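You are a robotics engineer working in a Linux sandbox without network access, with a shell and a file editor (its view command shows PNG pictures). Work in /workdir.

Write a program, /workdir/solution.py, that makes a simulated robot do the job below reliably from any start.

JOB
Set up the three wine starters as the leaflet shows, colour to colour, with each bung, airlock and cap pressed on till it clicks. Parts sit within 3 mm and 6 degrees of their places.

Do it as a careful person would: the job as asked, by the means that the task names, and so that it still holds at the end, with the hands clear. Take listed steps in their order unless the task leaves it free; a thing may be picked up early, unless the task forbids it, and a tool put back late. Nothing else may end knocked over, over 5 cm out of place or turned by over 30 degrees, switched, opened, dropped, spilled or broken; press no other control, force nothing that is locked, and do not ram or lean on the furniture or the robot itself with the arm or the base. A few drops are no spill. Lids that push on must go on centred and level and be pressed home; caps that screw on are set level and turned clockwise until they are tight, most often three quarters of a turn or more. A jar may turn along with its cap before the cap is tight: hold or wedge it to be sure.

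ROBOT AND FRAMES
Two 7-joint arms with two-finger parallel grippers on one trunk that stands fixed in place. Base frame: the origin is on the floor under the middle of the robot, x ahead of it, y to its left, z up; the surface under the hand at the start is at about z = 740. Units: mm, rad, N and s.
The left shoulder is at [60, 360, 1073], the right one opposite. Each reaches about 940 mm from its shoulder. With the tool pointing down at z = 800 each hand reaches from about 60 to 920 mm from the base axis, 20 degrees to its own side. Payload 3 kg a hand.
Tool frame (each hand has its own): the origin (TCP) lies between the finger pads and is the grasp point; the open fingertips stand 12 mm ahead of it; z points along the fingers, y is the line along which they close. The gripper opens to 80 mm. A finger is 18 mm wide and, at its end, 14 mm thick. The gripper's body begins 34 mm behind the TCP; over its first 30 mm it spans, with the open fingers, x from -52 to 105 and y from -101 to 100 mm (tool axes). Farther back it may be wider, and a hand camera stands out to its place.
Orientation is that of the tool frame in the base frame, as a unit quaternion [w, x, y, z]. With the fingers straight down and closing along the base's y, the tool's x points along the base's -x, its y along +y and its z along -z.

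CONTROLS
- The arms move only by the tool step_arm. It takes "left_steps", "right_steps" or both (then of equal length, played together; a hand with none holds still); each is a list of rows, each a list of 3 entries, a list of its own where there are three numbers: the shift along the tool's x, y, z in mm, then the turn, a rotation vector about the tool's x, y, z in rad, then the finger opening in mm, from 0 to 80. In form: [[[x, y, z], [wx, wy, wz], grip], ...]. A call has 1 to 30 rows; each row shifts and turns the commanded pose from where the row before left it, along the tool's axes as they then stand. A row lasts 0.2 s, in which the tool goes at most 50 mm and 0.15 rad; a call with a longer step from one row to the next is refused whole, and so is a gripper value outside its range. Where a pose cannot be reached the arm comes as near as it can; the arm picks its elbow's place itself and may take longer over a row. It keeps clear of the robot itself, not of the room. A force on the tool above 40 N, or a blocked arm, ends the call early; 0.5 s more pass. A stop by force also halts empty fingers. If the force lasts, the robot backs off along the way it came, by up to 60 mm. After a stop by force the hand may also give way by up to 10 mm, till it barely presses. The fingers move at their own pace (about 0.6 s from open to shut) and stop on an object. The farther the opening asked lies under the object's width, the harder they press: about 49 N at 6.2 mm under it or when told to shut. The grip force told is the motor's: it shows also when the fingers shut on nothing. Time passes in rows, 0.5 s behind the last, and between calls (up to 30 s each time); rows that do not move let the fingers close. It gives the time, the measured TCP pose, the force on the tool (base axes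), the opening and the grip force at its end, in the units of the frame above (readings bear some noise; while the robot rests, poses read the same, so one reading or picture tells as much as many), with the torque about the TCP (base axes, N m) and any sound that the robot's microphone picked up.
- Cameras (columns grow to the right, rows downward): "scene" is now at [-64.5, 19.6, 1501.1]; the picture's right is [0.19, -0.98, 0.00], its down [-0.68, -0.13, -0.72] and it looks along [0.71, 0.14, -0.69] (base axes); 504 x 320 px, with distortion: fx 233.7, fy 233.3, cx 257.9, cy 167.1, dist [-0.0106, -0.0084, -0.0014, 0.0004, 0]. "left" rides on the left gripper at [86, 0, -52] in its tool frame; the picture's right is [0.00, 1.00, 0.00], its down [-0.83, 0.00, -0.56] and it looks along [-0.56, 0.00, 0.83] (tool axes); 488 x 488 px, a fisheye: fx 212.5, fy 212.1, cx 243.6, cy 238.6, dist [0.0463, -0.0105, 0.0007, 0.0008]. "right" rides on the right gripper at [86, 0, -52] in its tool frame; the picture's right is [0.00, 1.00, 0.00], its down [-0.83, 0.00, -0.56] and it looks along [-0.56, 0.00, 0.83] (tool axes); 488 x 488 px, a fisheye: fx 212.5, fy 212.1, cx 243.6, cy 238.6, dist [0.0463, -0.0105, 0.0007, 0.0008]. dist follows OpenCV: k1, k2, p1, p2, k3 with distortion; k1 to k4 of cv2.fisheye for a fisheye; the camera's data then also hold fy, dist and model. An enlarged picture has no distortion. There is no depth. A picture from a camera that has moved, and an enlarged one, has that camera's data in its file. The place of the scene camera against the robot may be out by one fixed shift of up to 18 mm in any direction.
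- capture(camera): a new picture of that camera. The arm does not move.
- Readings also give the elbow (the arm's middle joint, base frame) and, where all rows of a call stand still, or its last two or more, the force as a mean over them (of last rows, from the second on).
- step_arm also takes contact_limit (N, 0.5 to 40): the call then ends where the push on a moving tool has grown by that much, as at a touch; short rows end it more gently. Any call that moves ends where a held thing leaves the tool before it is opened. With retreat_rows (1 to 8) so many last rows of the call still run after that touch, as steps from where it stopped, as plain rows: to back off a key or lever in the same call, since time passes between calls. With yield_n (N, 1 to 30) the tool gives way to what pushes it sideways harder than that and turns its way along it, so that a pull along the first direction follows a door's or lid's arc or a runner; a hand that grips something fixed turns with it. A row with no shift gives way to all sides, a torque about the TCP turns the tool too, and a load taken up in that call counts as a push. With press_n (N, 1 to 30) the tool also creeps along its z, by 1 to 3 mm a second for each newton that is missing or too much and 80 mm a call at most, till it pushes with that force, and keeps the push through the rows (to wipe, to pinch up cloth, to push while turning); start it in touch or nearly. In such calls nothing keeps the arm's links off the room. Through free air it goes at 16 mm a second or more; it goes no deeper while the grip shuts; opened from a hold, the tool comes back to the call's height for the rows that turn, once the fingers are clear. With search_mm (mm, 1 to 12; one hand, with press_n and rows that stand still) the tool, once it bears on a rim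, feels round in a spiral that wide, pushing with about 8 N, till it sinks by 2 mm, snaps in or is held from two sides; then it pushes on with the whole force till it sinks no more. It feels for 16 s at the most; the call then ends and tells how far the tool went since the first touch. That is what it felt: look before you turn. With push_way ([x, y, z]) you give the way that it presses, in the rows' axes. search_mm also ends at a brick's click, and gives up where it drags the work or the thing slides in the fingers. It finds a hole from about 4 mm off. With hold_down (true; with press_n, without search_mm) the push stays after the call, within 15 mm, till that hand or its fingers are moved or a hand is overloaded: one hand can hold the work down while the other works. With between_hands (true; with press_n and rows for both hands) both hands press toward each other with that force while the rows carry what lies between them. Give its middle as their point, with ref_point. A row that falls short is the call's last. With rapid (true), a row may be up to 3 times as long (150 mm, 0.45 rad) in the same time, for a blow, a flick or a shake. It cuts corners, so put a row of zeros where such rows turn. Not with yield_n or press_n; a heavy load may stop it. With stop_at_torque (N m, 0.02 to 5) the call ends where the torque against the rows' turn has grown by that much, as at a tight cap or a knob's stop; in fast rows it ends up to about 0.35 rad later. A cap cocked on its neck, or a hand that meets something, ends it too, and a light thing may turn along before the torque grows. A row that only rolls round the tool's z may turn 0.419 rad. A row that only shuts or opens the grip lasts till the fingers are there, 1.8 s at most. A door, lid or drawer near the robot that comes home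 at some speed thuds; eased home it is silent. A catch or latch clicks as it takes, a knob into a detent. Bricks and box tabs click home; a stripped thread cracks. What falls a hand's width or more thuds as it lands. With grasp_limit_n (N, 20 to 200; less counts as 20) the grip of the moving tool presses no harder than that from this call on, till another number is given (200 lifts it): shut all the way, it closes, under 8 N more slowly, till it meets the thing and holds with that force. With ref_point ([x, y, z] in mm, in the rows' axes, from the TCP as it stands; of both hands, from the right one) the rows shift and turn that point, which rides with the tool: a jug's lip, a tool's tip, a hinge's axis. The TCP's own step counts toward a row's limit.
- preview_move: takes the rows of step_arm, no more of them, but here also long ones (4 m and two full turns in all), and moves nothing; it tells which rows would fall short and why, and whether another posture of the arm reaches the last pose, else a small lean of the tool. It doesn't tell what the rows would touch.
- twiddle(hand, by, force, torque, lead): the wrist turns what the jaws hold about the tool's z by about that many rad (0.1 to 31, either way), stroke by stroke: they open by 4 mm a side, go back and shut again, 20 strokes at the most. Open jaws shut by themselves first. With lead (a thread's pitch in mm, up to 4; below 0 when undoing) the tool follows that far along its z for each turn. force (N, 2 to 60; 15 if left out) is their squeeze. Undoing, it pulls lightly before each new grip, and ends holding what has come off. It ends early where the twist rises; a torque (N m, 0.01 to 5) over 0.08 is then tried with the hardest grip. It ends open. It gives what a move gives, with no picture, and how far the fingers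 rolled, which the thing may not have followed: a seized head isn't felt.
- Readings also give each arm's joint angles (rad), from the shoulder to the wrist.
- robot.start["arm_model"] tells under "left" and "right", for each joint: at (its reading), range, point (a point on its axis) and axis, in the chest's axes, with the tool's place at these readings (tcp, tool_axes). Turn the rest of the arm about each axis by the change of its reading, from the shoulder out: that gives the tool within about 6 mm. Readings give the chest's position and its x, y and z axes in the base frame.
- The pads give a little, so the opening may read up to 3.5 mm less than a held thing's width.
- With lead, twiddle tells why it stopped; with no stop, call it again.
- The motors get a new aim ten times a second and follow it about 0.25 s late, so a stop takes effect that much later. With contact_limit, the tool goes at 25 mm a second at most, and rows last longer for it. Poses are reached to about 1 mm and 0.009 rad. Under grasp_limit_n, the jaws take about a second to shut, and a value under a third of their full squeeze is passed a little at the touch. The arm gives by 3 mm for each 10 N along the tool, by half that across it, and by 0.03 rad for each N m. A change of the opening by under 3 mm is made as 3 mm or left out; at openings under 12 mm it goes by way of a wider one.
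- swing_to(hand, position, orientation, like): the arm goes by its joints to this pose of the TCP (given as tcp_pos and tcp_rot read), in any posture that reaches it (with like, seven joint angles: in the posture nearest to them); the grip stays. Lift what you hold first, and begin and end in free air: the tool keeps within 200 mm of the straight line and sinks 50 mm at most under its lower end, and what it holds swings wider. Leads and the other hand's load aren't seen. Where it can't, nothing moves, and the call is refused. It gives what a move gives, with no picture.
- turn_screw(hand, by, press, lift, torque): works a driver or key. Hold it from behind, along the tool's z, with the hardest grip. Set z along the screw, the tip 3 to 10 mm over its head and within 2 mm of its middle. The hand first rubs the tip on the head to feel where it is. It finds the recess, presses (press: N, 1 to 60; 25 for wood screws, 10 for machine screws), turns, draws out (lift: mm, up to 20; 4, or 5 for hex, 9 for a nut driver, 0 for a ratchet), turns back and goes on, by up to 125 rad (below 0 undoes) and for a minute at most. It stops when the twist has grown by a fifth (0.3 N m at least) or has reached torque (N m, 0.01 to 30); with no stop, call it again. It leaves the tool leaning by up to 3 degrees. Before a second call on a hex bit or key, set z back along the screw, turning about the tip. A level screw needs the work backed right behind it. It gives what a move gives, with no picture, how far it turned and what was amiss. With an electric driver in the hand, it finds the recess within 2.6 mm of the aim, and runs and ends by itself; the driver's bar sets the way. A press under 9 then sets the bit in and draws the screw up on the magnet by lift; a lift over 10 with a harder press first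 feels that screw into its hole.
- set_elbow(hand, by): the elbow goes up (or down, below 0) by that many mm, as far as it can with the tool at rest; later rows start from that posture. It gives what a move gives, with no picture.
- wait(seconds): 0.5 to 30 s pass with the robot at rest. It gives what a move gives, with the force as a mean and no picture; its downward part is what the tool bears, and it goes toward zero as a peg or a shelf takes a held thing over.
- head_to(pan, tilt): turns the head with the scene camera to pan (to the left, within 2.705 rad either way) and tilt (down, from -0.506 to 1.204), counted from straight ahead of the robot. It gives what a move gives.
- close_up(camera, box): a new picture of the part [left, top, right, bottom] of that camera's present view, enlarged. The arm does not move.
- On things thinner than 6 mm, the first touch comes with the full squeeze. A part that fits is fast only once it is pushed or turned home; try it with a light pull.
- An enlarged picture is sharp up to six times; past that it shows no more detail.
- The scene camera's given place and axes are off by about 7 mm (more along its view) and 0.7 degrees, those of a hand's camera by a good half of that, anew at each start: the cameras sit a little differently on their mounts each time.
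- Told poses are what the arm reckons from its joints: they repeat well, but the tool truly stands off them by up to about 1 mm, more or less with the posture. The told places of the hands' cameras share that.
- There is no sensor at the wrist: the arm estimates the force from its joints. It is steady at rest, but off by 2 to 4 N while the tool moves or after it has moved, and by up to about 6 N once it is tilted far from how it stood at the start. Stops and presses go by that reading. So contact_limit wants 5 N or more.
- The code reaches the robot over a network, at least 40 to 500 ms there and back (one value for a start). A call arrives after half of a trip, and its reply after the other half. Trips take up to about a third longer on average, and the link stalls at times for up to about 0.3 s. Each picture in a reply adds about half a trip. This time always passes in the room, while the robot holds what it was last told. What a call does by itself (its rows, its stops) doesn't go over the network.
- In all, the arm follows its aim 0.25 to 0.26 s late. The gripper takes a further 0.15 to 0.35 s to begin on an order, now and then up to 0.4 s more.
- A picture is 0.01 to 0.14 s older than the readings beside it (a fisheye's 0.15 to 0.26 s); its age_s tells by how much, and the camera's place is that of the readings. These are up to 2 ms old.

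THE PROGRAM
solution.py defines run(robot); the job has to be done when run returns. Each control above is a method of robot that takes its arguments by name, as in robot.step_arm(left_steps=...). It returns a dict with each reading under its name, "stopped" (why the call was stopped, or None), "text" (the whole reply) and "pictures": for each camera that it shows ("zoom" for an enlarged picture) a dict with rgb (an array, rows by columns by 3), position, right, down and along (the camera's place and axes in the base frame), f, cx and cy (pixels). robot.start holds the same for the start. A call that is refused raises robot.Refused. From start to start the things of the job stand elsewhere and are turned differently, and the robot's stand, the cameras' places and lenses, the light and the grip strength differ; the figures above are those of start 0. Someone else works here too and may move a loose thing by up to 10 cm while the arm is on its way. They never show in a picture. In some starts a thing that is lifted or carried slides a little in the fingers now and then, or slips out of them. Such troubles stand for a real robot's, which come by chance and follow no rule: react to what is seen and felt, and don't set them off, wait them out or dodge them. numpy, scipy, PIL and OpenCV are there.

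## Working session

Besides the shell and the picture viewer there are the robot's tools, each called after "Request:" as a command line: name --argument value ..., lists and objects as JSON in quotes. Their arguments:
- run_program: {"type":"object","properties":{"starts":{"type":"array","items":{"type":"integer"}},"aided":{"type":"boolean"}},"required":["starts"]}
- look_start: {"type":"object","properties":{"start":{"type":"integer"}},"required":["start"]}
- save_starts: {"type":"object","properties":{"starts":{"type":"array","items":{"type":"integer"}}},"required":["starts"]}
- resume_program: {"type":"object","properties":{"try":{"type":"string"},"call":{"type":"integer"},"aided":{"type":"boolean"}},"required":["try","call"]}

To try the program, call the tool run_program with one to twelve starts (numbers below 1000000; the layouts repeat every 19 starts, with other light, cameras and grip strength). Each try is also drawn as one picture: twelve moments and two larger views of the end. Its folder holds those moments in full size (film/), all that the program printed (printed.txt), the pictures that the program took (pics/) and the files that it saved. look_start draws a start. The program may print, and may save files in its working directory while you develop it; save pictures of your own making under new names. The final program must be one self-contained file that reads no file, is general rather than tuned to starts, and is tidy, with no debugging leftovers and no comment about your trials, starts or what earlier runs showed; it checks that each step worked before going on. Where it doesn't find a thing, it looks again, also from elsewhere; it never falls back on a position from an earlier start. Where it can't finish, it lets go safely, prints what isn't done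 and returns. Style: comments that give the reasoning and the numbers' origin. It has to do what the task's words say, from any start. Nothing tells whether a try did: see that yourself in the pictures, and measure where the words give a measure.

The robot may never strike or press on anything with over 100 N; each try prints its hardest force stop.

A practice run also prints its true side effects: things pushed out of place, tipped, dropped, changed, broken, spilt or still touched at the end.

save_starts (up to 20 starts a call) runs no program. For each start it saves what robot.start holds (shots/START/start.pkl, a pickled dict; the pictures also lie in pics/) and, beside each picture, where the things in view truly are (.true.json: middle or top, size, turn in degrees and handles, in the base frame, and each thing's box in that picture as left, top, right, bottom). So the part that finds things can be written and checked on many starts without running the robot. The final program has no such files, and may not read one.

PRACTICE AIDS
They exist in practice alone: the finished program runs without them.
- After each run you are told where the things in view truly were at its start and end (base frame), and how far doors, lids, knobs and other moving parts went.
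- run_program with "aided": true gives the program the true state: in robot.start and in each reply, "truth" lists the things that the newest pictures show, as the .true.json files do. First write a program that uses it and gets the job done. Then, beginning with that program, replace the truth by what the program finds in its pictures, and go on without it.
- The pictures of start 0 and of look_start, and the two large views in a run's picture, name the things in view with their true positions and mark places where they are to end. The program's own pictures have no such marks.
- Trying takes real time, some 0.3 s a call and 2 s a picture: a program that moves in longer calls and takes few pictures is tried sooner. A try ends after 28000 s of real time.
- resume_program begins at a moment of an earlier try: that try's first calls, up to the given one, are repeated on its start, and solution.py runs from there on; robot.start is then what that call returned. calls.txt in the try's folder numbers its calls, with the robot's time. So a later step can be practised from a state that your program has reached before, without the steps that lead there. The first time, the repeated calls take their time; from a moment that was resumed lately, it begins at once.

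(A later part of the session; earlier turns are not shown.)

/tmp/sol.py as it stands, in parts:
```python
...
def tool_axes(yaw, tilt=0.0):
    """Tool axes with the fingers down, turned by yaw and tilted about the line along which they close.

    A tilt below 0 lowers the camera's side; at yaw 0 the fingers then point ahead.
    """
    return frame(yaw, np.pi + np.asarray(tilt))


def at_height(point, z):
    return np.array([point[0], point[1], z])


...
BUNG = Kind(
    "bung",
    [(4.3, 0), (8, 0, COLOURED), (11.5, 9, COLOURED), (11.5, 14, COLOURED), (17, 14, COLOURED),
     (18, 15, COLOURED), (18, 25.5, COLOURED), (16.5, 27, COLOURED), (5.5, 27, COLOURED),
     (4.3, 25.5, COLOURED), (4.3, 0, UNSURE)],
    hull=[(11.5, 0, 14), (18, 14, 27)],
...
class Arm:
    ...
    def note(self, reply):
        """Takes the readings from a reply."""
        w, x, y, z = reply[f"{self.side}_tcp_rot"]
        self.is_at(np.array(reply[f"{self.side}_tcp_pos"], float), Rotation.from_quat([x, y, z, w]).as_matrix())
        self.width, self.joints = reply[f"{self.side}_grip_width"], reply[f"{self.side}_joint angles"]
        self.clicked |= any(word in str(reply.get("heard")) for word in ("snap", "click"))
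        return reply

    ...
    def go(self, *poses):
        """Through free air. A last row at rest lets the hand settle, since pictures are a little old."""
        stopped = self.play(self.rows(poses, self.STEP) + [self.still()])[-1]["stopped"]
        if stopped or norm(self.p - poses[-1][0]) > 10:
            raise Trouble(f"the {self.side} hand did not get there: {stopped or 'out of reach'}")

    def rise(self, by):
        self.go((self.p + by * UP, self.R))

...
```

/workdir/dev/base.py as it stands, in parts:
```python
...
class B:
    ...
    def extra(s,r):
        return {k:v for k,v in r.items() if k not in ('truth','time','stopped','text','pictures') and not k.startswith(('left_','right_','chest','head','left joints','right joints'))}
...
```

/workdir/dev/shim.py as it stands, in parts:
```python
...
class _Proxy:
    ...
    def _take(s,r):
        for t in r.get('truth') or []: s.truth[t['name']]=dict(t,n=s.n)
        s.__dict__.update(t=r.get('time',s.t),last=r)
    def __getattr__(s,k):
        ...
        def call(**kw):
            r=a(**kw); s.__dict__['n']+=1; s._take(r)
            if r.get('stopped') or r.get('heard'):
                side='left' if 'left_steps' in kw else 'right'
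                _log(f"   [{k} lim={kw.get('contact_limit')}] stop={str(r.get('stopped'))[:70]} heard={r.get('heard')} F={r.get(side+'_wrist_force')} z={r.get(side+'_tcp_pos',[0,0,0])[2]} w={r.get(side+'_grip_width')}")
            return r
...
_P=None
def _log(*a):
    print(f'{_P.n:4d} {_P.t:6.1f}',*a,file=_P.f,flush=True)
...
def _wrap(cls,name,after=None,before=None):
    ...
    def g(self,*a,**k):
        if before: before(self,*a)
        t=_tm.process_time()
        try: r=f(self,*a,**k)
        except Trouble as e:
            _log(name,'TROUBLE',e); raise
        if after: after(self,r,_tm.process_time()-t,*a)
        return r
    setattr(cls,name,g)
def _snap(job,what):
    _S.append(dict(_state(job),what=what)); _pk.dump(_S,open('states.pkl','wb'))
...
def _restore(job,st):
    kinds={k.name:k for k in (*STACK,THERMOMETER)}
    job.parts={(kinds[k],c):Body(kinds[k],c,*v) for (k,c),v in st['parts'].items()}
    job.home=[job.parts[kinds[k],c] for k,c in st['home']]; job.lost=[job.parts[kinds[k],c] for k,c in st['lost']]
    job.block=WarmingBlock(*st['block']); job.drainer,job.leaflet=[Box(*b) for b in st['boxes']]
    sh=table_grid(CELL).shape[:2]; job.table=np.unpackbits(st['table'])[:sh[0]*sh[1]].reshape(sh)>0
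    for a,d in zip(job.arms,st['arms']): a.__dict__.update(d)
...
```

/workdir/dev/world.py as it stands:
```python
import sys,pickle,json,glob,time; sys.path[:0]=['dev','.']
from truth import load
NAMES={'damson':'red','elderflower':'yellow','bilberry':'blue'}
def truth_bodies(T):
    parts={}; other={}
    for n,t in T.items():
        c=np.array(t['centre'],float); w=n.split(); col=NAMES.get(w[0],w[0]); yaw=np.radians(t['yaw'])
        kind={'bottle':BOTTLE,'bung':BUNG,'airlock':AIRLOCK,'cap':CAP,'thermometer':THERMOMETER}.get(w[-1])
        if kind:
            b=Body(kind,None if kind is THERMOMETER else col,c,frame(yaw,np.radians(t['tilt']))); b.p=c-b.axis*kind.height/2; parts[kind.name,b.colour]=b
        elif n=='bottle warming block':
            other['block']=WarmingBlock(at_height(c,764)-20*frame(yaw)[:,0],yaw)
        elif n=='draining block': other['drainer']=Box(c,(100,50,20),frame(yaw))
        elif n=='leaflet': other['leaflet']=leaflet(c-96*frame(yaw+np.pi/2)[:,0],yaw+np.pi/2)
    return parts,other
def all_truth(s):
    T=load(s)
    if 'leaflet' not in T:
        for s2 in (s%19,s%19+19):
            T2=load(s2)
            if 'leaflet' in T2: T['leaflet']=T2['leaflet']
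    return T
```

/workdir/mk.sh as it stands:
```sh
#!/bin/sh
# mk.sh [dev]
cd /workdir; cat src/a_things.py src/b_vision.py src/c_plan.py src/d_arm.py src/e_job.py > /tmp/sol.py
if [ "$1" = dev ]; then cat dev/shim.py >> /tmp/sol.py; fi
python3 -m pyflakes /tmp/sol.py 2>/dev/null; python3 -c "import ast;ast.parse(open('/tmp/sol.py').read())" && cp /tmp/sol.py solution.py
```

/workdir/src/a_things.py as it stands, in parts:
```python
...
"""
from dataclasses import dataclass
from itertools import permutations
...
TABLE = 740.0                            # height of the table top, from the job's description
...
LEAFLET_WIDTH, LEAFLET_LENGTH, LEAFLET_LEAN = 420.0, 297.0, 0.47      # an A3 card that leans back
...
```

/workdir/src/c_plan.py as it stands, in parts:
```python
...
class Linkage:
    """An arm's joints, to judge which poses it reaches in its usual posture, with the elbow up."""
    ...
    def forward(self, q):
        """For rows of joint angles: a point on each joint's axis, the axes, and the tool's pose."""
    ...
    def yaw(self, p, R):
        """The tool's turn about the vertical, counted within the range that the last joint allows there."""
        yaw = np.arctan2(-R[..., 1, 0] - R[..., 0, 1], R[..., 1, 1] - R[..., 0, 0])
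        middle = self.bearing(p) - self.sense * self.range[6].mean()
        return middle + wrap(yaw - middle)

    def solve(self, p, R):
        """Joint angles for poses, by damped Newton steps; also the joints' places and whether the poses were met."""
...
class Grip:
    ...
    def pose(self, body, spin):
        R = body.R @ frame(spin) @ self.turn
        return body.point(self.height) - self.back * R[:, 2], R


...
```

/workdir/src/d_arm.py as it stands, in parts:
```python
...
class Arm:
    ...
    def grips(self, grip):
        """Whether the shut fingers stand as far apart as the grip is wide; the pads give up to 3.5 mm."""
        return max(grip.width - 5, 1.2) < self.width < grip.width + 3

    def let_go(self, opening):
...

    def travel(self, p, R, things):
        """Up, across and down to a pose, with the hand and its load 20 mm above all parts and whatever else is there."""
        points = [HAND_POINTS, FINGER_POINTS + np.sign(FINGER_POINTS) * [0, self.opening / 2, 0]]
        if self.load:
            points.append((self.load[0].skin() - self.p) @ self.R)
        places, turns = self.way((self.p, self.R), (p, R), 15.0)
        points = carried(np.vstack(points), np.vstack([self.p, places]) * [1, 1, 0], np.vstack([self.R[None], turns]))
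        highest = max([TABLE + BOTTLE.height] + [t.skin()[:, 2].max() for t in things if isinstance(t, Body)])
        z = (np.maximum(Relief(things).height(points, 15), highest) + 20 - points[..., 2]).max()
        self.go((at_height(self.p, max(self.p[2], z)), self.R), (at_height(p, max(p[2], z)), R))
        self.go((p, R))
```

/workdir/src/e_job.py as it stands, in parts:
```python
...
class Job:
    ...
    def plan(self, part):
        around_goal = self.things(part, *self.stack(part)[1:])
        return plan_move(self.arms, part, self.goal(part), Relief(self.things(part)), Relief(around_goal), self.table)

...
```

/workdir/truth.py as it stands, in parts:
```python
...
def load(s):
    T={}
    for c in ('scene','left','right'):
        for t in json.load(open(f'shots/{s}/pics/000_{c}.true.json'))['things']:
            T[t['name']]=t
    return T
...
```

View /tmp/m.png

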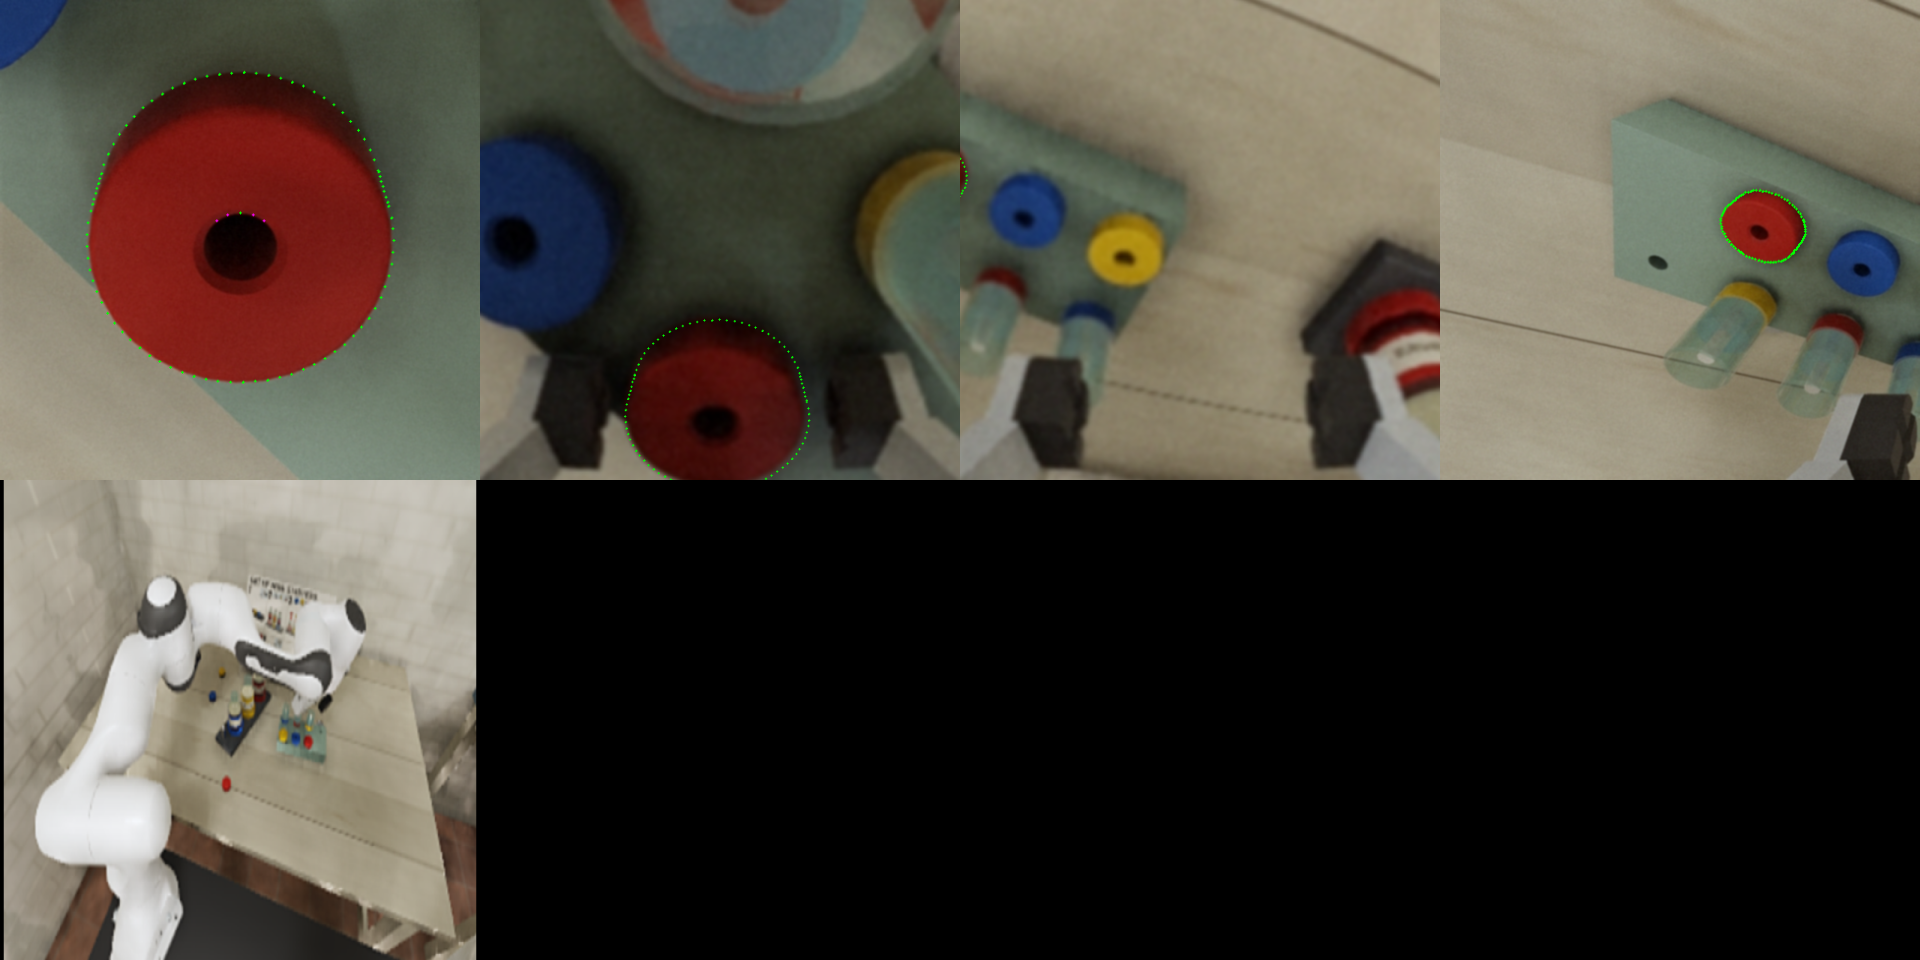

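```bash
cd /workdir && grep -n " w " runs/007_start0/printed.txt | sed -n 8,22p | cut -c1-150; cat > solution.py <<'E'
import numpy as np
def run(robot):
    def st(rows,**k):
        r=robot.step_arm(left_steps=rows,**k); print(r['left_tcp_pos'],r['left_wrist_force'],'w',r['left_grip_width'],r['left_grip_force'],r['stopped']); return r
    z=[0,0,0]
    r=st([[z,z,0]]); print(r['text'][:300])
    robot.close_up(camera='left',box=[164,170,324,330])
    st([[z,z,0]]*3)
    st([[z,z,46]]); st([[z,z,33]]); st([[z,z,30]]);robot.close_up(camera='left',box=[164,170,324,330]); st([[z,z,27]]); st([[z,z,46]])
    for n in (20,30,40):
        st([[z,z,0]],grasp_limit_n=n); st([[z,z,0]]*3); st([[z,z,46]])
    st([[[0,0,2.5],z,46]],contact_limit=6); st([[z,z,0]],grasp_limit_n=200); robot.close_up(camera='left',box=[164,170,324,330])
    st([[[0,0,-10],z,0]]*3); robot.close_up(camera='left',box=[164,170,324,330])
E
```

```text
11:   left stop None err [-0.5  0.  -0.3] F [1.4, -0.4, 0.0] w 59.9 0.0
13:   left stop None err [ 0.7 -0.3  0.9] F [0.3, -1.1, -1.2] w 59.9 0.1
14:   right stop None err [0.1 0.3 0.7] F [1.8, -1.4, 1.1] w 45.9 0.1
15:   right stop None err [ 0.2  0.8 -0.8] F [0.0, -0.3, 0.6] w 45.9 0.1
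17:   right stop None err [ 0.4 -0.3  0.3] F [0.5, 0.3, 2.0] w 27.4 49.0
18:   right stop None err [-0.3  0.   0. ] F [0.2, -0.6, -0.7] w 27.4 49.3
20:   right stop None err [-2.   0.9  0.7] F [-0.2, -0.2, 0.4] w 31.9 50.5
22:   right stop stopped in row 10 (right hand): the force on the tool changed by as much as was asked; the commanded pose now lies on the row's line,
38:   right stop None err [-0.1  0.  -0.1] F [-0.6, -0.4, 0.3] w 49.8 0.0
39:   right stop None err [  0.7  -1.3 -17.5] F [1.5, -0.3, -0.5] w 49.8 0.1
42:   right stop None err [1.4 0.2 1.3] F [0.2, 0.9, 2.2] w 45.6 0.0
43:   right stop None err [ 0.5 -0.2 -0.9] F [-0.6, 1.5, 1.4] w 45.6 0.1
45:   right stop None err [ 0.  -0.7  0.2] F [0.1, 1.5, 0.9] w 30.0 48.5
46:   right stop None err [-0.5  0.1  0. ] F [-0.5, 1.7, -0.1] w 30.0 49.3
48:   right stop None err [0.2 1.4 1.6] F [-0.6, 0.8, 1.4] w 30.0 49.1
```

Request:
resume_program --try "012_start5" --call 90

```text
start 5: the program ran to its end; ended at 193 s after 23 calls; force stops 0; side effects: ys bung red is still touched; picture: runs/013_start5/film.png
truly, at the start (base frame, mm): bottle warming block middle [484.0, 150.0, 770.0], turned 85.0 degrees; damson starter bottle middle [629.0, 117.0, 800.0], turned 97.0 degrees; elderflower starter bottle middle [727.0, 423.0, 800.0], turned 124.0 degrees; bilberry starter bottle middle [553.0, 368.0, 800.0], turned 11.0 degrees; dial thermometer middle [537.0, -252.0, 764.0], turned -89.0 degrees; red bung middle [439.0, -243.0, 779.0], turned -97.0 degrees; red airlock middle [501.0, -198.0, 799.0], turned -97.0 degrees; red airlock cap middle [650.0, 431.0, 748.0], turned 172.0 degrees; yellow bung middle [451.0, -140.0, 779.0], turned -97.0 degrees; yellow airlock middle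 [494.0, -250.0, 799.0], turned -97.0 degrees; yellow airlock cap middle [573.0, 470.0, 748.0], turned -36.0 degrees; blue bung middle [445.0, -191.0, 779.0], turned -97.0 degrees; blue airlock middle [507.0, -146.0, 799.0], turned -97.0 degrees; blue airlock cap middle [672.0, 288.0, 748.0], turned -105.0 degrees; draining block middle [470.0, -220.0, 760.0], turned -97.0 degrees; leaflet middle [874.0, 72.0, 873.0], turned -89.0 degrees
truly, at the end (base frame, mm): bottle warming block middle [484.0, 150.0, 770.0], turned 85.0 degrees; damson starter bottle middle [476.0, 46.0, 824.0], turned 97.0 degrees; dial thermometer middle [537.0, -252.0, 764.0], turned -89.0 degrees; red bung middle [431.0, -250.0, 806.0], turned -95.0 degrees; red airlock middle [501.0, -199.0, 799.0], turned -97.0 degrees; yellow bung middle [451.0, -140.0, 779.0], turned -97.0 degrees; yellow airlock middle [495.0, -250.0, 799.0], turned -97.0 degrees; blue bung middle [445.0, -192.0, 779.0], turned -97.0 degrees; blue airlock middle [507.0, -147.0, 799.0], turned -97.0 degrees; draining block middle [470.0, -221.0, 760.0], turned -97.0 degrees
[440.5, -242.1, 796.4] [3.4, -1.9, -0.5] w 27.4 41.8 None
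time: 164.5
left_tcp_pos: [440.5, -242.1, 796.4]
left_tcp_rot: [-0.061, 0.925, 0.337, 0.163]
left_wrist_force: [3.4, -1.9, -0.5]
left_mean force: [3.07, -2.12, -0.97]
left_torque: [0.54, 0.18, 0.3]
left_grip_width: 27.4
left_grip_force: 41.8
left_joint angles: [1.025, 0.916, 0.068, 1.386, -0.485, 0.
[440.6, -242.2, 796.4] [3.4, -2.0, -0.4] w 27.4 41.8 None
[440.5, -242.1, 795.4] [3.6, -1.3, -2.0] w 46.2 0.1 None
[440.6, -242.1, 795.5] [3.5, -1.4, -1.9] w 32.9 7.2 stopped in row 1 (left hand): the held thing left the tool; the commanded pose is now the measured one
[440.5, -242.1, 795.6] [3.5, -1.4, -1.8] w 31.8 12.4 None
[440.6, -242.1, 795.6] [3.4, -1.5, -1.9] w 30.3 21.0 None
[440.5, -242.1, 795.6] [4.4, -1.8, -2.2] w 45.9 0.1 None
[440.5, -242.1, 795.6] [4.3, -1.7, -2.2] w 31.1 15.6 None
[440.5, -242.1, 795.6] [4.4, -1.7, -2.2] w 31.1 17.2 None
[440.5, -242.1, 795.6] [4.1, -1.0, -1.8] w 45.9 0.0 None
[440.5, -242.1, 795.7] [4.1, -1.0, -1.5] w 30.7 25.7 None
[440.5, -242.1, 795.8] [4.1, -1.1, -1.6] w 29.6 25.3 None
[440.5, -242.1, 795.7] [4.0, -0.9, -1.8] w 45.5 0.1 None
[440.4, -242.1, 795.9] [3.9, -0.9, -1.6] w 28.9 32.5 None
[440.4, -242.1, 795.9] [4.0, -0.9, -1.8] w 28.5 32.4 None
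[440.5, -242.1, 795.9] [4.1, -1.0, -1.7] w 45.5 0.1 None
[441.0, -241.8, 794.5] [1.1, -2.8, 2.7] w 45.5 0.2 None
[441.1, -241.5, 794.5] [1.4, -1.3, 3.4] w 27.0 45.8 None
[433.0, -248.3, 821.2] [1.1, -0.5, -1.6] w 27.0 46.4 None
```

```bash
cd /workdir && python3 - <<'E'
s=open('src/d_arm.py').read()
s=s.replace('''        """Whether the shut fingers stand as far apart as the grip is wide; the pads give up to 3.5 mm."""
        return max(grip.width - 5, 1.2) < self.width < grip.width + 3
''','''        """Whether the shut fingers stand as far apart as the grip is wide. The pads give 3 mm, a rubber bung 9."""
        return 0.7 * grip.width - 2.5 < self.width < grip.width + 3
''')
open('src/d_arm.py','w').write(s)
s=open('dev/shim.py').read()
s=s.replace("            _log(name,'TROUBLE',e); raise","""            _log(name,'TROUBLE',e)
            if 'get there' in str(e): _log('   ',{k:v for k,v in _P.last.items() if any(w in k for w in('tcp','joint','elbow'))},_P.last['text'].split('head pan')[-1][:400])
            raise""")
open('dev/shim.py','w').write(s)
E
cat > mkr.py <<'E'
# mkr.py run what_substring [extra.py]: builds a solution that resumes from a saved state; prints the call number
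import sys,pickle,base64,subprocess,zlib
run,what=sys.argv[1:3]
S=pickle.load(open(f'runs/{run}/states.pkl','rb'))
st=S[int(what)] if what.lstrip('-').isdigit() else next(s for s in S if what in s['what'])
subprocess.run(['./mk.sh','dev'])
body=open(sys.argv[3]).read() if len(sys.argv)>3 else ''
open('solution.py','a').write(f'''
import base64 as _b64, zlib as _zl
_ST=_pk.loads(_zl.decompress(_b64.b64decode({base64.b64encode(zlib.compress(pickle.dumps(st)))!r})))
_init=Job.__init__
def _init2(job,robot):
    start0=_pk.loads(_zl.decompress(_b64.b64decode({base64.b64encode(zlib.compress(pickle.dumps({k:v for k,v in pickle.load(open("shots/0/start.pkl","rb")).items() if k=="arm_model"})))!r})))
    st=robot._r.start; st.setdefault('arm_model',start0['arm_model'])
    st['pictures']=dict(st.get('pictures') or {{}})
    for side in ('left','right'): st['pictures'][side]=robot.capture(camera=side)['pictures'][side]
    _init(job,robot); _restore(job,_ST); _P.__dict__['verbose']=True; _snap(job,'resumed')
Job.__init__=_init2
Job.survey=lambda job:None
_inst=Job.install
Job.install=lambda job,part:None if part in job.home else _inst(job,part)
'''+body)
print('resume at call',st['n'],st['what'])
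E
cat > /tmp/x.py <<'E'
def _do(job):
    part=job.parts[BUNG,'red']; m=job.plan(part); a=m.arm
    print(a.joints,a.p, 'arm_model' in _P._r.start)
    p,R=m.grip.pose(part,m.take_spin); p=at_height(p,a.p[2])
    print(p,a.linkage.solve(p[None],R[None])[0].round(2),a.linkage.yaw(a.p,a.R),a.linkage.yaw(p,R))
    rows=a.rows([(p,R)],48); print(len(rows))
    print(job.robot.preview_move(left_steps=rows)['text'][:900])
    r=job.robot.step_arm(left_steps=rows); print(r['left_tcp_pos'],r['left_joint angles'],r['left_elbow'],r['text'].split('head pan')[-1][:600])
    print(a.linkage.range)
Job.do=_do; Job.finish=lambda j:None
E
python3 mkr.py 012_start8 'install red bung' /tmp/x.py
```

```text
resume at call 83 install red bung
```

Request:
resume_program --try "012_start8" --call 83

```text
start 8: the program ran to its end; ended at 143 s after 4 calls; force stops 0; side effects: none; picture: runs/014_start8/film.png
truly, at the start (base frame, mm): bottle warming block middle [619.0, 228.0, 770.0], turned 157.0 degrees; damson starter bottle middle [531.0, 430.0, 800.0], turned -3.0 degrees; elderflower starter bottle middle [706.0, 582.0, 800.0], turned -73.0 degrees; bilberry starter bottle middle [463.0, 510.0, 800.0], turned 177.0 degrees; dial thermometer middle [685.0, -108.0, 751.0], turned 164.0 degrees; red bung middle [572.0, -60.0, 779.0], turned -87.0 degrees; red airlock middle [625.0, -5.0, 799.0], turned -87.0 degrees; red airlock cap middle [377.0, 233.0, 748.0], turned 122.0 degrees; yellow bung middle [567.0, 44.0, 779.0], turned -87.0 degrees; yellow airlock middle [628.0, -57.0, 799.0], turned -87.0 degrees; yellow airlock cap middle [782.0, 402.0, 748.0], turned -163.0 degrees; blue bung middle [569.0, -8.0, 779.0], turned -87.0 degrees;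 blue airlock middle [623.0, 47.0, 799.0], turned -87.0 degrees; blue airlock cap middle [659.0, 405.0, 748.0], turned -83.0 degrees; draining block middle [599.0, -33.0, 760.0], turned -87.0 degrees
truly, at the end (base frame, mm): bottle warming block middle [619.0, 228.0, 770.0], turned 157.0 degrees; damson starter bottle middle [715.0, 189.0, 824.0], turned -2.0 degrees; elderflower starter bottle middle [636.0, 220.0, 824.0], turned -74.0 degrees; bilberry starter bottle middle [557.0, 255.0, 824.0], turned -173.0 degrees; dial thermometer middle [685.0, -108.0, 751.0], turned 164.0 degrees; red bung middle [572.0, -60.0, 779.0], turned -87.0 degrees; red airlock middle [625.0, -5.0, 799.0], turned -87.0 degrees; red airlock cap middle [377.0, 233.0, 748.0], turned 122.0 degrees; yellow bung middle [567.0, 44.0, 779.0], turned -87.0 degrees; yellow airlock middle [628.0, -57.0, 799.0], turned -87.0 degrees; yellow airlock cap middle [782.0, 402.0, 748.0], turned -163.0 degrees; blue bung middle [569.0, -8.0, 779.0], turned -87.0 degrees; blue airlock middle [623.0, 47.0, 799.0], turned -87.0 degrees; blue airlock cap middle [659.0, 405.0, 748.0], turned -83.0 degrees; draining block middle [599.0, -33.0, 760.0], turned -87.0 degrees; leaflet middle [908.0, 107.0, 873.0], turned -94.0 degrees
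[1.995, -0.67, -1.754, 2.251, -0.754, 0.997, -1.892] [556.7 255.8 922.6] True
[572.21014857 -59.33503956 922.6       ] [[ 0.76  0.53  0.    1.73 -0.43  0.96 -1.25]] -2.615231581164969 -2.2689280275926285
9
left hand would fall short: row 8, 9 (row 8: joint 1 at its end (1 is at the shoulder); short by 7.0 mm and 0.017 rad; another posture of the arm reaches the last pose)
[571.9, -37.3, 923.0] [2.854, -1.367, -1.58, 1.724, -1.614, 1.735, -0.874] [379.9, 369.1, 1136.0] , tilt: [0.279, 0.846]
[[-2.86234  2.86234]
 [-1.72788  1.72788]
 [-2.86234  2.86234]
 [ 0.10472  3.03687]
 [-2.86234  2.86234]
 [-0.57596  3.12414]
 [-3.64774  2.07694]]
The three starters and the thermometer are set up.
```

```bash
cd /workdir && cat > /tmp/x.py <<'E'
def _do(job):
    part=job.parts[BUNG,'red']; m=job.plan(part); a=m.arm
    def show(t):
        q,pts,_=a.linkage.solve(a.p[None],a.R[None]); print(t,round(_P.t,1),a.p.round(),np.round(a.joints,2),np.round(_P.last['left_elbow']),'up',q[0].round(2),pts[0,3].round())
    def up():
        p=a.p; r=a.note(job.robot.set_elbow(hand='left',by=300)); show('elbow'); print('   ',(a.p-p).round(1),r['stopped'],r['text'].split('tilt:')[-1][14:200])
    job.robot.wait(seconds=0.5); show('start'); up()
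    p,R=m.grip.pose(part,m.take_spin); p=at_height(p,950)
    a.go((p,R)); show('moved'); up()
    for P,y in (((460,510,950),0.0),((557,255,950),-2.6),((377,233,950),0.5),((700,200,950),-2.6),((400,500,1080),0)):
        a.go((np.array(P,float),tool_axes(y))); show('moved'); up()
Job.do=_do; Job.finish=lambda j:None
E
python3 mkr.py 012_start8 'install red bung' /tmp/x.py
```

```text
resume at call 83 install red bung
```

Request:
resume_program --try "012_start8" --call 83

```text
start 8: the program ran to its end; ended at 145 s after 5 calls; force stops 0; side effects: none; picture: runs/015_start8/film.png
truly, at the start (base frame, mm): bottle warming block middle [619.0, 228.0, 770.0], turned 157.0 degrees; damson starter bottle middle [531.0, 430.0, 800.0], turned -3.0 degrees; elderflower starter bottle middle [706.0, 582.0, 800.0], turned -73.0 degrees; bilberry starter bottle middle [463.0, 510.0, 800.0], turned 177.0 degrees; dial thermometer middle [685.0, -108.0, 751.0], turned 164.0 degrees; red bung middle [572.0, -60.0, 779.0], turned -87.0 degrees; red airlock middle [625.0, -5.0, 799.0], turned -87.0 degrees; red airlock cap middle [377.0, 233.0, 748.0], turned 122.0 degrees; yellow bung middle [567.0, 44.0, 779.0], turned -87.0 degrees; yellow airlock middle [628.0, -57.0, 799.0], turned -87.0 degrees; yellow airlock cap middle [782.0, 402.0, 748.0], turned -163.0 degrees; blue bung middle [569.0, -8.0, 779.0], turned -87.0 degrees; blue airlock middle [623.0, 47.0, 799.0], turned -87.0 degrees; blue airlock cap middle [659.0, 405.0, 748.0], turned -83.0 degrees; draining block middle [599.0, -33.0, 760.0], turned -87.0 degrees
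truly, at the end (base frame, mm): bottle warming block middle [619.0, 228.0, 770.0], turned 157.0 degrees; damson starter bottle middle [715.0, 189.0, 824.0], turned -2.0 degrees; elderflower starter bottle middle [636.0, 220.0, 824.0], turned -74.0 degrees; bilberry starter bottle middle [557.0, 255.0, 824.0], turned -173.0 degrees; dial thermometer middle [685.0, -108.0, 751.0], turned 164.0 degrees; red bung middle [572.0, -60.0, 779.0], turned -87.0 degrees; red airlock middle [625.0, -5.0, 799.0], turned -87.0 degrees; red airlock cap middle [377.0, 233.0, 748.0], turned 122.0 degrees; yellow bung middle [567.0, 44.0, 779.0], turned -87.0 degrees; yellow airlock middle [628.0, -57.0, 799.0], turned -87.0 degrees; yellow airlock cap middle [782.0, 402.0, 748.0], turned -163.0 degrees; blue bung middle [569.0, -8.0, 779.0], turned -87.0 degrees; blue airlock middle [623.0, 47.0, 799.0], turned -87.0 degrees; blue airlock cap middle [659.0, 405.0, 748.0], turned -83.0 degrees; draining block middle [599.0, -33.0, 760.0], turned -87.0 degrees; leaflet middle [908.0, 107.0, 873.0], turned -94.0 degrees
start 141.3 [557. 256. 923.] [ 2.   -0.67 -1.75  2.25 -0.75  1.   -1.89] [ 220.  516. 1311.] up [ 0.2   0.14  0.    2.3   0.06  0.79 -2.46] [ 182.  336. 1375.]
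elbow 142.8 [558. 256. 923.] [ 2.34 -0.25 -2.14  2.29 -0.24  0.8  -2.25] [ 195.  399. 1368.] up [ 0.2   0.14  0.    2.3   0.06  0.79 -2.46] [ 183.  336. 1375.]
    [ 0.5 -0.1  0.4] None ]
Stopped: the left hand did not get there: out of reach.
Not done: red bung, yellow bung, blue bung, red cap, yellow cap, blue cap, red airlock, yellow airlock, blue airlock, thermometer
```

```bash
cd /workdir && cat > /tmp/x.py <<'E'
def _do(job):
    a=job.arms[0]
    def show(t):
        q,pts,_=a.linkage.solve(a.p[None],a.R[None]); print(t,round(_P.t,1),a.p.round(),np.round(a.joints,2),'up',q[0,[0,1,6]].round(2))
    def swing(p,R):
        q=a.linkage.solve(p[None],R[None])[0][0]; x,y,z,w=Rotation.from_matrix(R).as_quat()
        r=a.note(job.robot.swing_to(hand='left',position=p.tolist(),orientation=[w,x,y,z],like=q.tolist())); show('swung')
    a.rise(150); show('start'); swing(a.p,a.R)
    for P,y in (((460,510,950),0.0),((557,255,950),-2.6),((377,233,950),0.5),((700,200,950),-2.6),((400,500,1080),0),((680,250,1080),-2),((377,233,950),-2.5),((572,-60,950),-2.3),((400,400,950),1.0),((620,200,950),-2.6)):
        try: a.go((np.array(P,float),tool_axes(y)))
        except Trouble: print('short')
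        show('moved')
        if abs(a.joints[2])>0.9: swing(a.p,a.R)
    swing(np.array([572,-60,1000.]),tool_axes(0.3,0.4)); swing(np.array([377,333,1000.]),tool_axes(-2.3,-0.4))
Job.do=_do; Job.finish=lambda j:None
E
python3 mkr.py 012_start8 'install red bung' /tmp/x.py
```

```text
resume at call 83 install red bung
```

Request:
resume_program --try "012_start8" --call 83

```text
start 8: the program ran to its end; ended at 204 s after 16 calls; force stops 0; side effects: none; picture: runs/016_start8/film.png
truly, at the start (base frame, mm): bottle warming block middle [619.0, 228.0, 770.0], turned 157.0 degrees; damson starter bottle middle [531.0, 430.0, 800.0], turned -3.0 degrees; elderflower starter bottle middle [706.0, 582.0, 800.0], turned -73.0 degrees; bilberry starter bottle middle [463.0, 510.0, 800.0], turned 177.0 degrees; dial thermometer middle [685.0, -108.0, 751.0], turned 164.0 degrees; red bung middle [572.0, -60.0, 779.0], turned -87.0 degrees; red airlock middle [625.0, -5.0, 799.0], turned -87.0 degrees; red airlock cap middle [377.0, 233.0, 748.0], turned 122.0 degrees; yellow bung middle [567.0, 44.0, 779.0], turned -87.0 degrees; yellow airlock middle [628.0, -57.0, 799.0], turned -87.0 degrees; yellow airlock cap middle [782.0, 402.0, 748.0], turned -163.0 degrees; blue bung middle [569.0, -8.0, 779.0], turned -87.0 degrees; blue airlock middle [623.0, 47.0, 799.0], turned -87.0 degrees; blue airlock cap middle [659.0, 405.0, 748.0], turned -83.0 degrees; draining block middle [599.0, -33.0, 760.0], turned -87.0 degrees
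truly, at the end (base frame, mm): bottle warming block middle [619.0, 228.0, 770.0], turned 157.0 degrees; damson starter bottle middle [715.0, 189.0, 824.0], turned -2.0 degrees; elderflower starter bottle middle [636.0, 220.0, 824.0], turned -74.0 degrees; bilberry starter bottle middle [557.0, 255.0, 824.0], turned -173.0 degrees; dial thermometer middle [685.0, -108.0, 751.0], turned 164.0 degrees; red bung middle [572.0, -60.0, 779.0], turned -87.0 degrees; red airlock middle [625.0, -5.0, 799.0], turned -87.0 degrees; red airlock cap middle [377.0, 233.0, 748.0], turned 122.0 degrees; yellow bung middle [567.0, 44.0, 779.0], turned -87.0 degrees; yellow airlock middle [628.0, -57.0, 799.0], turned -87.0 degrees; yellow airlock cap middle [782.0, 402.0, 748.0], turned -163.0 degrees; blue bung middle [569.0, -8.0, 779.0], turned -87.0 degrees; blue airlock middle [623.0, 47.0, 799.0], turned -87.0 degrees; blue airlock cap middle [659.0, 405.0, 748.0], turned -83.0 degrees
start 141.7 [ 556.  256. 1072.] [ 1.75 -0.62 -1.36  2.1  -0.56  1.31 -1.97] up [ 0.19 -0.07 -2.44]
swung 145.0 [ 556.  256. 1072.] [ 0.23 -0.08 -0.04  2.14  0.04  1.16 -2.44] up [ 0.19 -0.08 -2.44]
moved 150.2 [459. 510. 950.] [-0.24 -0.17 -0.12  2.61 -0.03  0.7  -0.34] up [-0.36 -0.17 -0.36]
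moved 155.2 [557. 255. 950.] [ 0.16  0.05  0.05  2.34 -0.    0.75 -2.38] up [ 0.21  0.06 -2.39]
moved 160.9 [378. 234. 950.] [-0.   -0.48  0.43  2.86  0.3   0.74  0.66] up [ 0.38 -0.44  0.87]
moved 166.7 [700. 200. 949.] [-0.08  0.49  0.37  1.75 -0.22  0.94 -2.22] up [ 0.25  0.46 -2.35]
moved 171.7 [ 400.  501. 1080.] [-0.53 -0.57  0.13  2.6   0.08  1.12 -0.46] up [-0.39 -0.57 -0.39]
moved 175.8 [ 681.  249. 1081.] [-0.1   0.26  0.31  1.72 -0.09  1.18 -1.77] up [ 0.18  0.25 -1.83]
moved 178.4 [377. 233. 948.] [ 0.06 -0.46  0.37  2.87  0.24  0.72 -2.29] up [ 0.38 -0.44 -2.11]
moved 181.2 [571. -61. 949.] [ 0.25  0.53  0.5   1.73 -0.3   0.97 -1.43] up [ 0.69  0.47 -1.61]
moved 187.1 [399. 400. 950.] [-0.32 -0.45  0.22  2.87  0.16  0.72  0.78] up [-0.12 -0.44  0.88]
moved 193.5 [619. 199. 948.] [ 0.02  0.26  0.26  2.08 -0.09  0.82 -2.26] up [ 0.28  0.25 -2.33]
swung 198.4 [ 572.  -60. 1000.] [0.58 0.57 0.03 1.41 0.3  1.42 0.82] up [0.6  0.57 0.81]
swung 203.6 [ 377.  333. 1000.] [-0.06 -0.45 -0.01  2.69  0.3   1.21 -2.51] up [-0.07 -0.45 -2.51]
The three starters and the thermometer are set up.
```

```bash
cd /workdir && python3 - <<'E'
s=open('src/d_arm.py').read()
s=s.replace('''    def travel(self, p, R, things):
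        """Up, across and down to a pose, with the hand and its load 20 mm above all parts and whatever else is there."""
''','''    def straighten(self):
        """The arm lets its elbow drift aside, till the first joint may end at its stop. This swings it back up.

        The tool strays meanwhile and may sink by 50 mm, so it first rises that far over the leaflet, the highest thing.
        """
        if np.abs(self.linkage.solve(self.p[None], self.R[None])[0][0] - self.joints).max() > 0.8:
            self.go((at_height(self.p, max(self.p[2], TABLE + LEAFLET_LENGTH + 50)), self.R))
            x, y, z, w = Rotation.from_matrix(self.R).as_quat().tolist()
            with suppress(self.robot.Refused):      # the drifted posture will most likely do as well
                self.note(self.robot.swing_to(hand=self.side, position=self.p.tolist(), orientation=[w, x, y, z],
                                              like=self.linkage.solve(self.p[None], self.R[None])[0][0].tolist()))

    def travel(self, p, R, things):
        """Up, across and down to a pose, with the hand and its load 20 mm above all parts and whatever else is there."""
        self.straighten()
''')
s=s.replace('''        self.go((p, R))
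''','''        if not self.load:
            self.straighten()
        self.go((p, R))
''')
s=s.replace('''whatever else is there."""
        self.straighten()
''','''whatever else is there."""
        self.straighten()
''')
open('src/d_arm.py','w').write(s)
s=open('src/a_things.py').read()
s=s.replace("from dataclasses","from contextlib import suppress\nfrom dataclasses")
open('src/a_things.py','w').write(s)
s=open('dev/shim.py').read()
s=s.replace("            if r.get('stopped') or r.get('heard'):","            if k=='swing_to': _log('   swing',kw['hand'],'from',before,'to',r[kw['hand']+'_joint angles'])\n            if r.get('stopped') or r.get('heard'):")
s=s.replace("            r=a(**kw);","            before=s.joints.get(kw.get('hand'))\n            r=a(**kw);")
s=s.replace("pics=0,","joints={},").replace("        s.__dict__.update(t=r.get","        s.joints.update({h:r[h+'_joint angles'] for h in('left','right') if h+'_joint angles' in r})\n        s.__dict__.update(t=r.get")
s=s.replace("str(r.get('stopped'))[:70]","str(r.get('stopped')).split(': ')[-1][:24]")
open('dev/shim.py','w').write(s)
E
cat > dev/t1.py <<'E'
exec(open('dev/rs.py').read())
L=Linkage(pickle.load(open('shots/8/start.pkl','rb')),'left')
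for a,b in (([1.75,-0.62,-1.36,2.1,-0.56,1.31,-1.97],[0.23,-0.08,-0.04,2.14,0.04,1.16,-2.44]),([2.854,-1.367,-1.58,1.724,-1.614,1.735,-0.874],[0.7,0.5,0,1.73,-.43,.96,-1.25])):
    q=np.linspace(a,b,9); _,_,p,R=L.forward(q); print((p-p[0]).round().T, np.degrees(np.arccos(-R[:,2,2])).round())
E
python3 dev/t1.py
```

```text
[[  0.  -3.  -8. -12. -14. -13.  -9.  -5.  -1.]
 [  0.  11.  16.  15.  12.   7.   4.   2.   2.]
 [  0.  42.  72.  88.  91.  81.  60.  32.  -1.]] [5. 3. 3. 4. 4. 3. 2. 2. 5.]
[[  0.  64.  58.  11. -32. -44. -22.  11.  26.]
 [  0.  80. 141. 151. 110.  47.  -3. -15.   9.]
 [  0. 183. 341. 446. 480. 438. 330. 179.  15.]] [18. 21. 31. 40. 46. 47. 42. 33. 20.]
```

```bash
cd /workdir && ./mk.sh dev
```

```text
(no output)
```

Request:
run_program --starts '[0,5,8]' --aided true

```text
start 0: the program ran to its end; ended at 467 s after 254 calls; force stops 0; side effects: none; picture: runs/017_start0/film.png
truly, at the start (base frame, mm): bottle warming block middle [619.0, 134.0, 770.0], turned -93.0 degrees; damson starter bottle middle [839.0, 176.0, 800.0], turned -88.0 degrees; elderflower starter bottle middle [625.0, 453.0, 800.0], turned -47.0 degrees; bilberry starter bottle middle [736.0, 85.0, 800.0], turned 55.0 degrees; dial thermometer middle [803.0, -147.0, 764.0], turned -101.0 degrees; red bung middle [598.0, -184.0, 779.0], turned -63.0 degrees; red airlock middle [625.0, -112.0, 799.0], turned -63.0 degrees; red airlock cap middle [717.0, 250.0, 748.0], turned -77.0 degrees; yellow bung middle [551.0, -91.0, 779.0], turned -63.0 degrees; yellow airlock middle [648.0, -159.0, 799.0], turned -63.0 degrees; yellow airlock cap middle [810.0, 487.0, 748.0], turned 164.0 degrees; blue bung middle [575.0, -138.0, 779.0],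 turned -63.0 degrees; blue airlock middle [601.0, -66.0, 799.0], turned -63.0 degrees; blue airlock cap middle [786.0, 331.0, 748.0], turned -72.0 degrees; draining block middle [612.0, -148.0, 760.0], turned -63.0 degrees
truly, at the end (base frame, mm): bottle warming block middle [619.0, 134.0, 770.0], turned -93.0 degrees; damson starter bottle middle [623.0, 237.0, 824.0], turned 127.0 degrees; elderflower starter bottle middle [619.0, 153.0, 824.0], turned -47.0 degrees; bilberry starter bottle middle [617.0, 67.0, 824.0], turned 54.0 degrees; dial thermometer middle [803.0, -147.0, 764.0], turned -101.0 degrees; red bung middle [623.0, 237.0, 884.0], turned -105.0 degrees; red airlock middle [625.0, -113.0, 799.0], turned -63.0 degrees; yellow bung middle [619.0, 153.0, 884.0], turned -15.0 degrees; yellow airlock middle [649.0, -160.0, 799.0], turned -63.0 degrees; yellow airlock cap middle [810.0, 487.0, 748.0], turned 164.0 degrees; blue bung middle [575.0, -139.0, 779.0], turned -66.0 degrees; blue airlock middle [601.0, -67.0, 799.0], turned -63.0 degrees; blue airlock cap middle [786.0, 331.0, 748.0], turned -72.0 degrees
Trying again: the blue bung is not between the fingers.
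Trying again: the blue bung does not show in the fingers.
Trying again: the blue bung does not show in the fingers.
Trying again: the blue bung does not show in the fingers.
Trying again: the blue bung does not show in the fingers.
Trying again: the blue bung is not between the fingers.
Trying again: the blue bung is not between the fingers.
Trying again: the blue bung is not between the fingers.
Stopped: the blue bung could not be put in place.
Not done: blue bung, red cap, yellow cap, blue cap, red airlock, yellow airlock, blue airlock, thermometer

start 5: the program ran to its end; ended at 558 s after 293 calls; force stops 0; side effects: none; picture: runs/017_start5/film.png
truly, at the start (base frame, mm): bottle warming block middle [484.0, 150.0, 770.0], turned 85.0 degrees; damson starter bottle middle [629.0, 117.0, 800.0], turned 97.0 degrees; elderflower starter bottle middle [727.0, 423.0, 800.0], turned 124.0 degrees; bilberry starter bottle middle [553.0, 368.0, 800.0], turned 11.0 degrees; dial thermometer middle [537.0, -252.0, 764.0], turned -89.0 degrees; red bung middle [439.0, -243.0, 779.0], turned -97.0 degrees; red airlock middle [501.0, -198.0, 799.0], turned -97.0 degrees; red airlock cap middle [650.0, 431.0, 748.0], turned 172.0 degrees; yellow bung middle [451.0, -140.0, 779.0], turned -97.0 degrees; yellow airlock middle [494.0, -250.0, 799.0], turned -97.0 degrees; yellow airlock cap middle [573.0, 470.0, 748.0], turned -36.0 degrees; blue bung middle [445.0, -191.0, 779.0], turned -97.0 degrees; blue airlock middle [507.0, -146.0, 799.0], turned -97.0 degrees; blue airlock cap middle [672.0, 288.0, 748.0], turned -105.0 degrees; draining block middle [470.0, -220.0, 760.0], turned -97.0 degrees; leaflet middle [874.0, 72.0, 873.0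], turned -89.0 degrees
truly, at the end (base frame, mm): bottle warming block middle [484.0, 150.0, 770.0], turned 85.0 degrees; damson starter bottle middle [475.0, 46.0, 824.0], turned 97.0 degrees; elderflower starter bottle middle [482.0, 130.0, 824.0], turned 124.0 degrees; bilberry starter bottle middle [490.0, 216.0, 824.0], turned 11.0 degrees; dial thermometer middle [537.0, -252.0, 764.0], turned -89.0 degrees; red bung middle [475.0, 46.0, 884.0], turned -105.0 degrees; red airlock middle [503.0, -197.0, 799.0], turned -98.0 degrees; red airlock cap middle [650.0, 431.0, 748.0], turned 172.0 degrees; yellow bung middle [456.0, -136.0, 779.0], turned -94.0 degrees; yellow airlock middle [496.0, -248.0, 799.0], turned -98.0 degrees; yellow airlock cap middle [573.0, 470.0, 748.0], turned -36.0 degrees; blue bung middle [448.0, -189.0, 779.0], turned -98.0 degrees; blue airlock middle [510.0, -145.0, 799.0], turned -98.0 degrees; blue airlock cap middle [672.0, 288.0, 748.0], turned -105.0 degrees; draining block middle [472.0, -218.0, 760.0], turned -98.0 degrees
Trying again: the blue bottle is not between the fingers.
Trying again: the red bung does not show in the fingers.
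Trying again: the red bung does not show in the fingers.
Trying again: the yellow bung does not show in the fingers.
Trying again: the yellow bung does not show in the fingers.
Trying again: the yellow bung does not show in the fingers.
Trying again: the yellow bung does not show in the fingers.
Trying again: the yellow bung does not show in the fingers.
Trying again: the yellow bung does not show in the fingers.
Trying again: the yellow bung does not show in the fingers.
Trying again: the yellow bung does not show in the fingers.
Stopped: the yellow bung could not be put in place.
Not done: yellow bung, blue bung, red cap, yellow cap, blue cap, red airlock, yellow airlock, blue airlock, thermometer

start 8: the program ran to its end; ended at 438 s after 253 calls; force stops 0; side effects: none; picture: runs/017_start8/film.png
truly, at the start (base frame, mm): bottle warming block middle [619.0, 228.0, 770.0], turned 157.0 degrees; damson starter bottle middle [531.0, 430.0, 800.0], turned -3.0 degrees; elderflower starter bottle middle [706.0, 582.0, 800.0], turned -73.0 degrees; bilberry starter bottle middle [463.0, 510.0, 800.0], turned 177.0 degrees; dial thermometer middle [685.0, -108.0, 751.0], turned 164.0 degrees; red bung middle [572.0, -60.0, 779.0], turned -87.0 degrees; red airlock middle [625.0, -5.0, 799.0], turned -87.0 degrees; red airlock cap middle [377.0, 233.0, 748.0], turned 122.0 degrees; yellow bung middle [567.0, 44.0, 779.0], turned -87.0 degrees; yellow airlock middle [628.0, -57.0, 799.0], turned -87.0 degrees; yellow airlock cap middle [782.0, 402.0, 748.0], turned -163.0 degrees; blue bung middle [569.0, -8.0, 779.0], turned -87.0 degrees; blue airlock middle [623.0, 47.0, 799.0], turned -87.0 degrees; blue airlock cap middle [659.0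, 405.0, 748.0], turned -83.0 degrees; draining block middle [599.0, -33.0, 760.0], turned -87.0 degrees
truly, at the end (base frame, mm): bottle warming block middle [619.0, 228.0, 770.0], turned 157.0 degrees; damson starter bottle middle [716.0, 187.0, 824.0], turned -3.0 degrees; elderflower starter bottle middle [637.0, 220.0, 824.0], turned -73.0 degrees; bilberry starter bottle middle [558.0, 255.0, 824.0], turned -173.0 degrees; dial thermometer middle [685.0, -108.0, 751.0], turned 164.0 degrees; red bung middle [716.0, 187.0, 884.0], turned -106.0 degrees; red airlock middle [625.0, -5.0, 799.0], turned -87.0 degrees; red airlock cap middle [377.0, 233.0, 748.0], turned 122.0 degrees; yellow bung middle [637.0, 220.0, 884.0], turned -16.0 degrees; yellow airlock middle [628.0, -57.0, 799.0], turned -87.0 degrees; yellow airlock cap middle [782.0, 402.0, 748.0], turned -163.0 degrees; blue bung middle [569.0, -8.0, 779.0], turned -87.0 degrees; blue airlock middle [623.0, 47.0, 799.0], turned -87.0 degrees; blue airlock cap middle [659.0, 405.0, 748.0], turned -83.0 degrees
Trying again: the blue bung is not between the fingers.
Trying again: the blue bung is not between the fingers.
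Trying again: the blue bung is not between the fingers.
Trying again: the blue bung is not between the fingers.
Trying again: the blue bung is not between the fingers.
Trying again: the blue bung is not between the fingers.
Trying again: the blue bung is not between the fingers.
Trying again: the blue bung is not between the fingers.
Stopped: the blue bung could not be put in place.
Not done: blue bung, red cap, yellow cap, blue cap, red airlock, yellow airlock, blue airlock, thermometer
```

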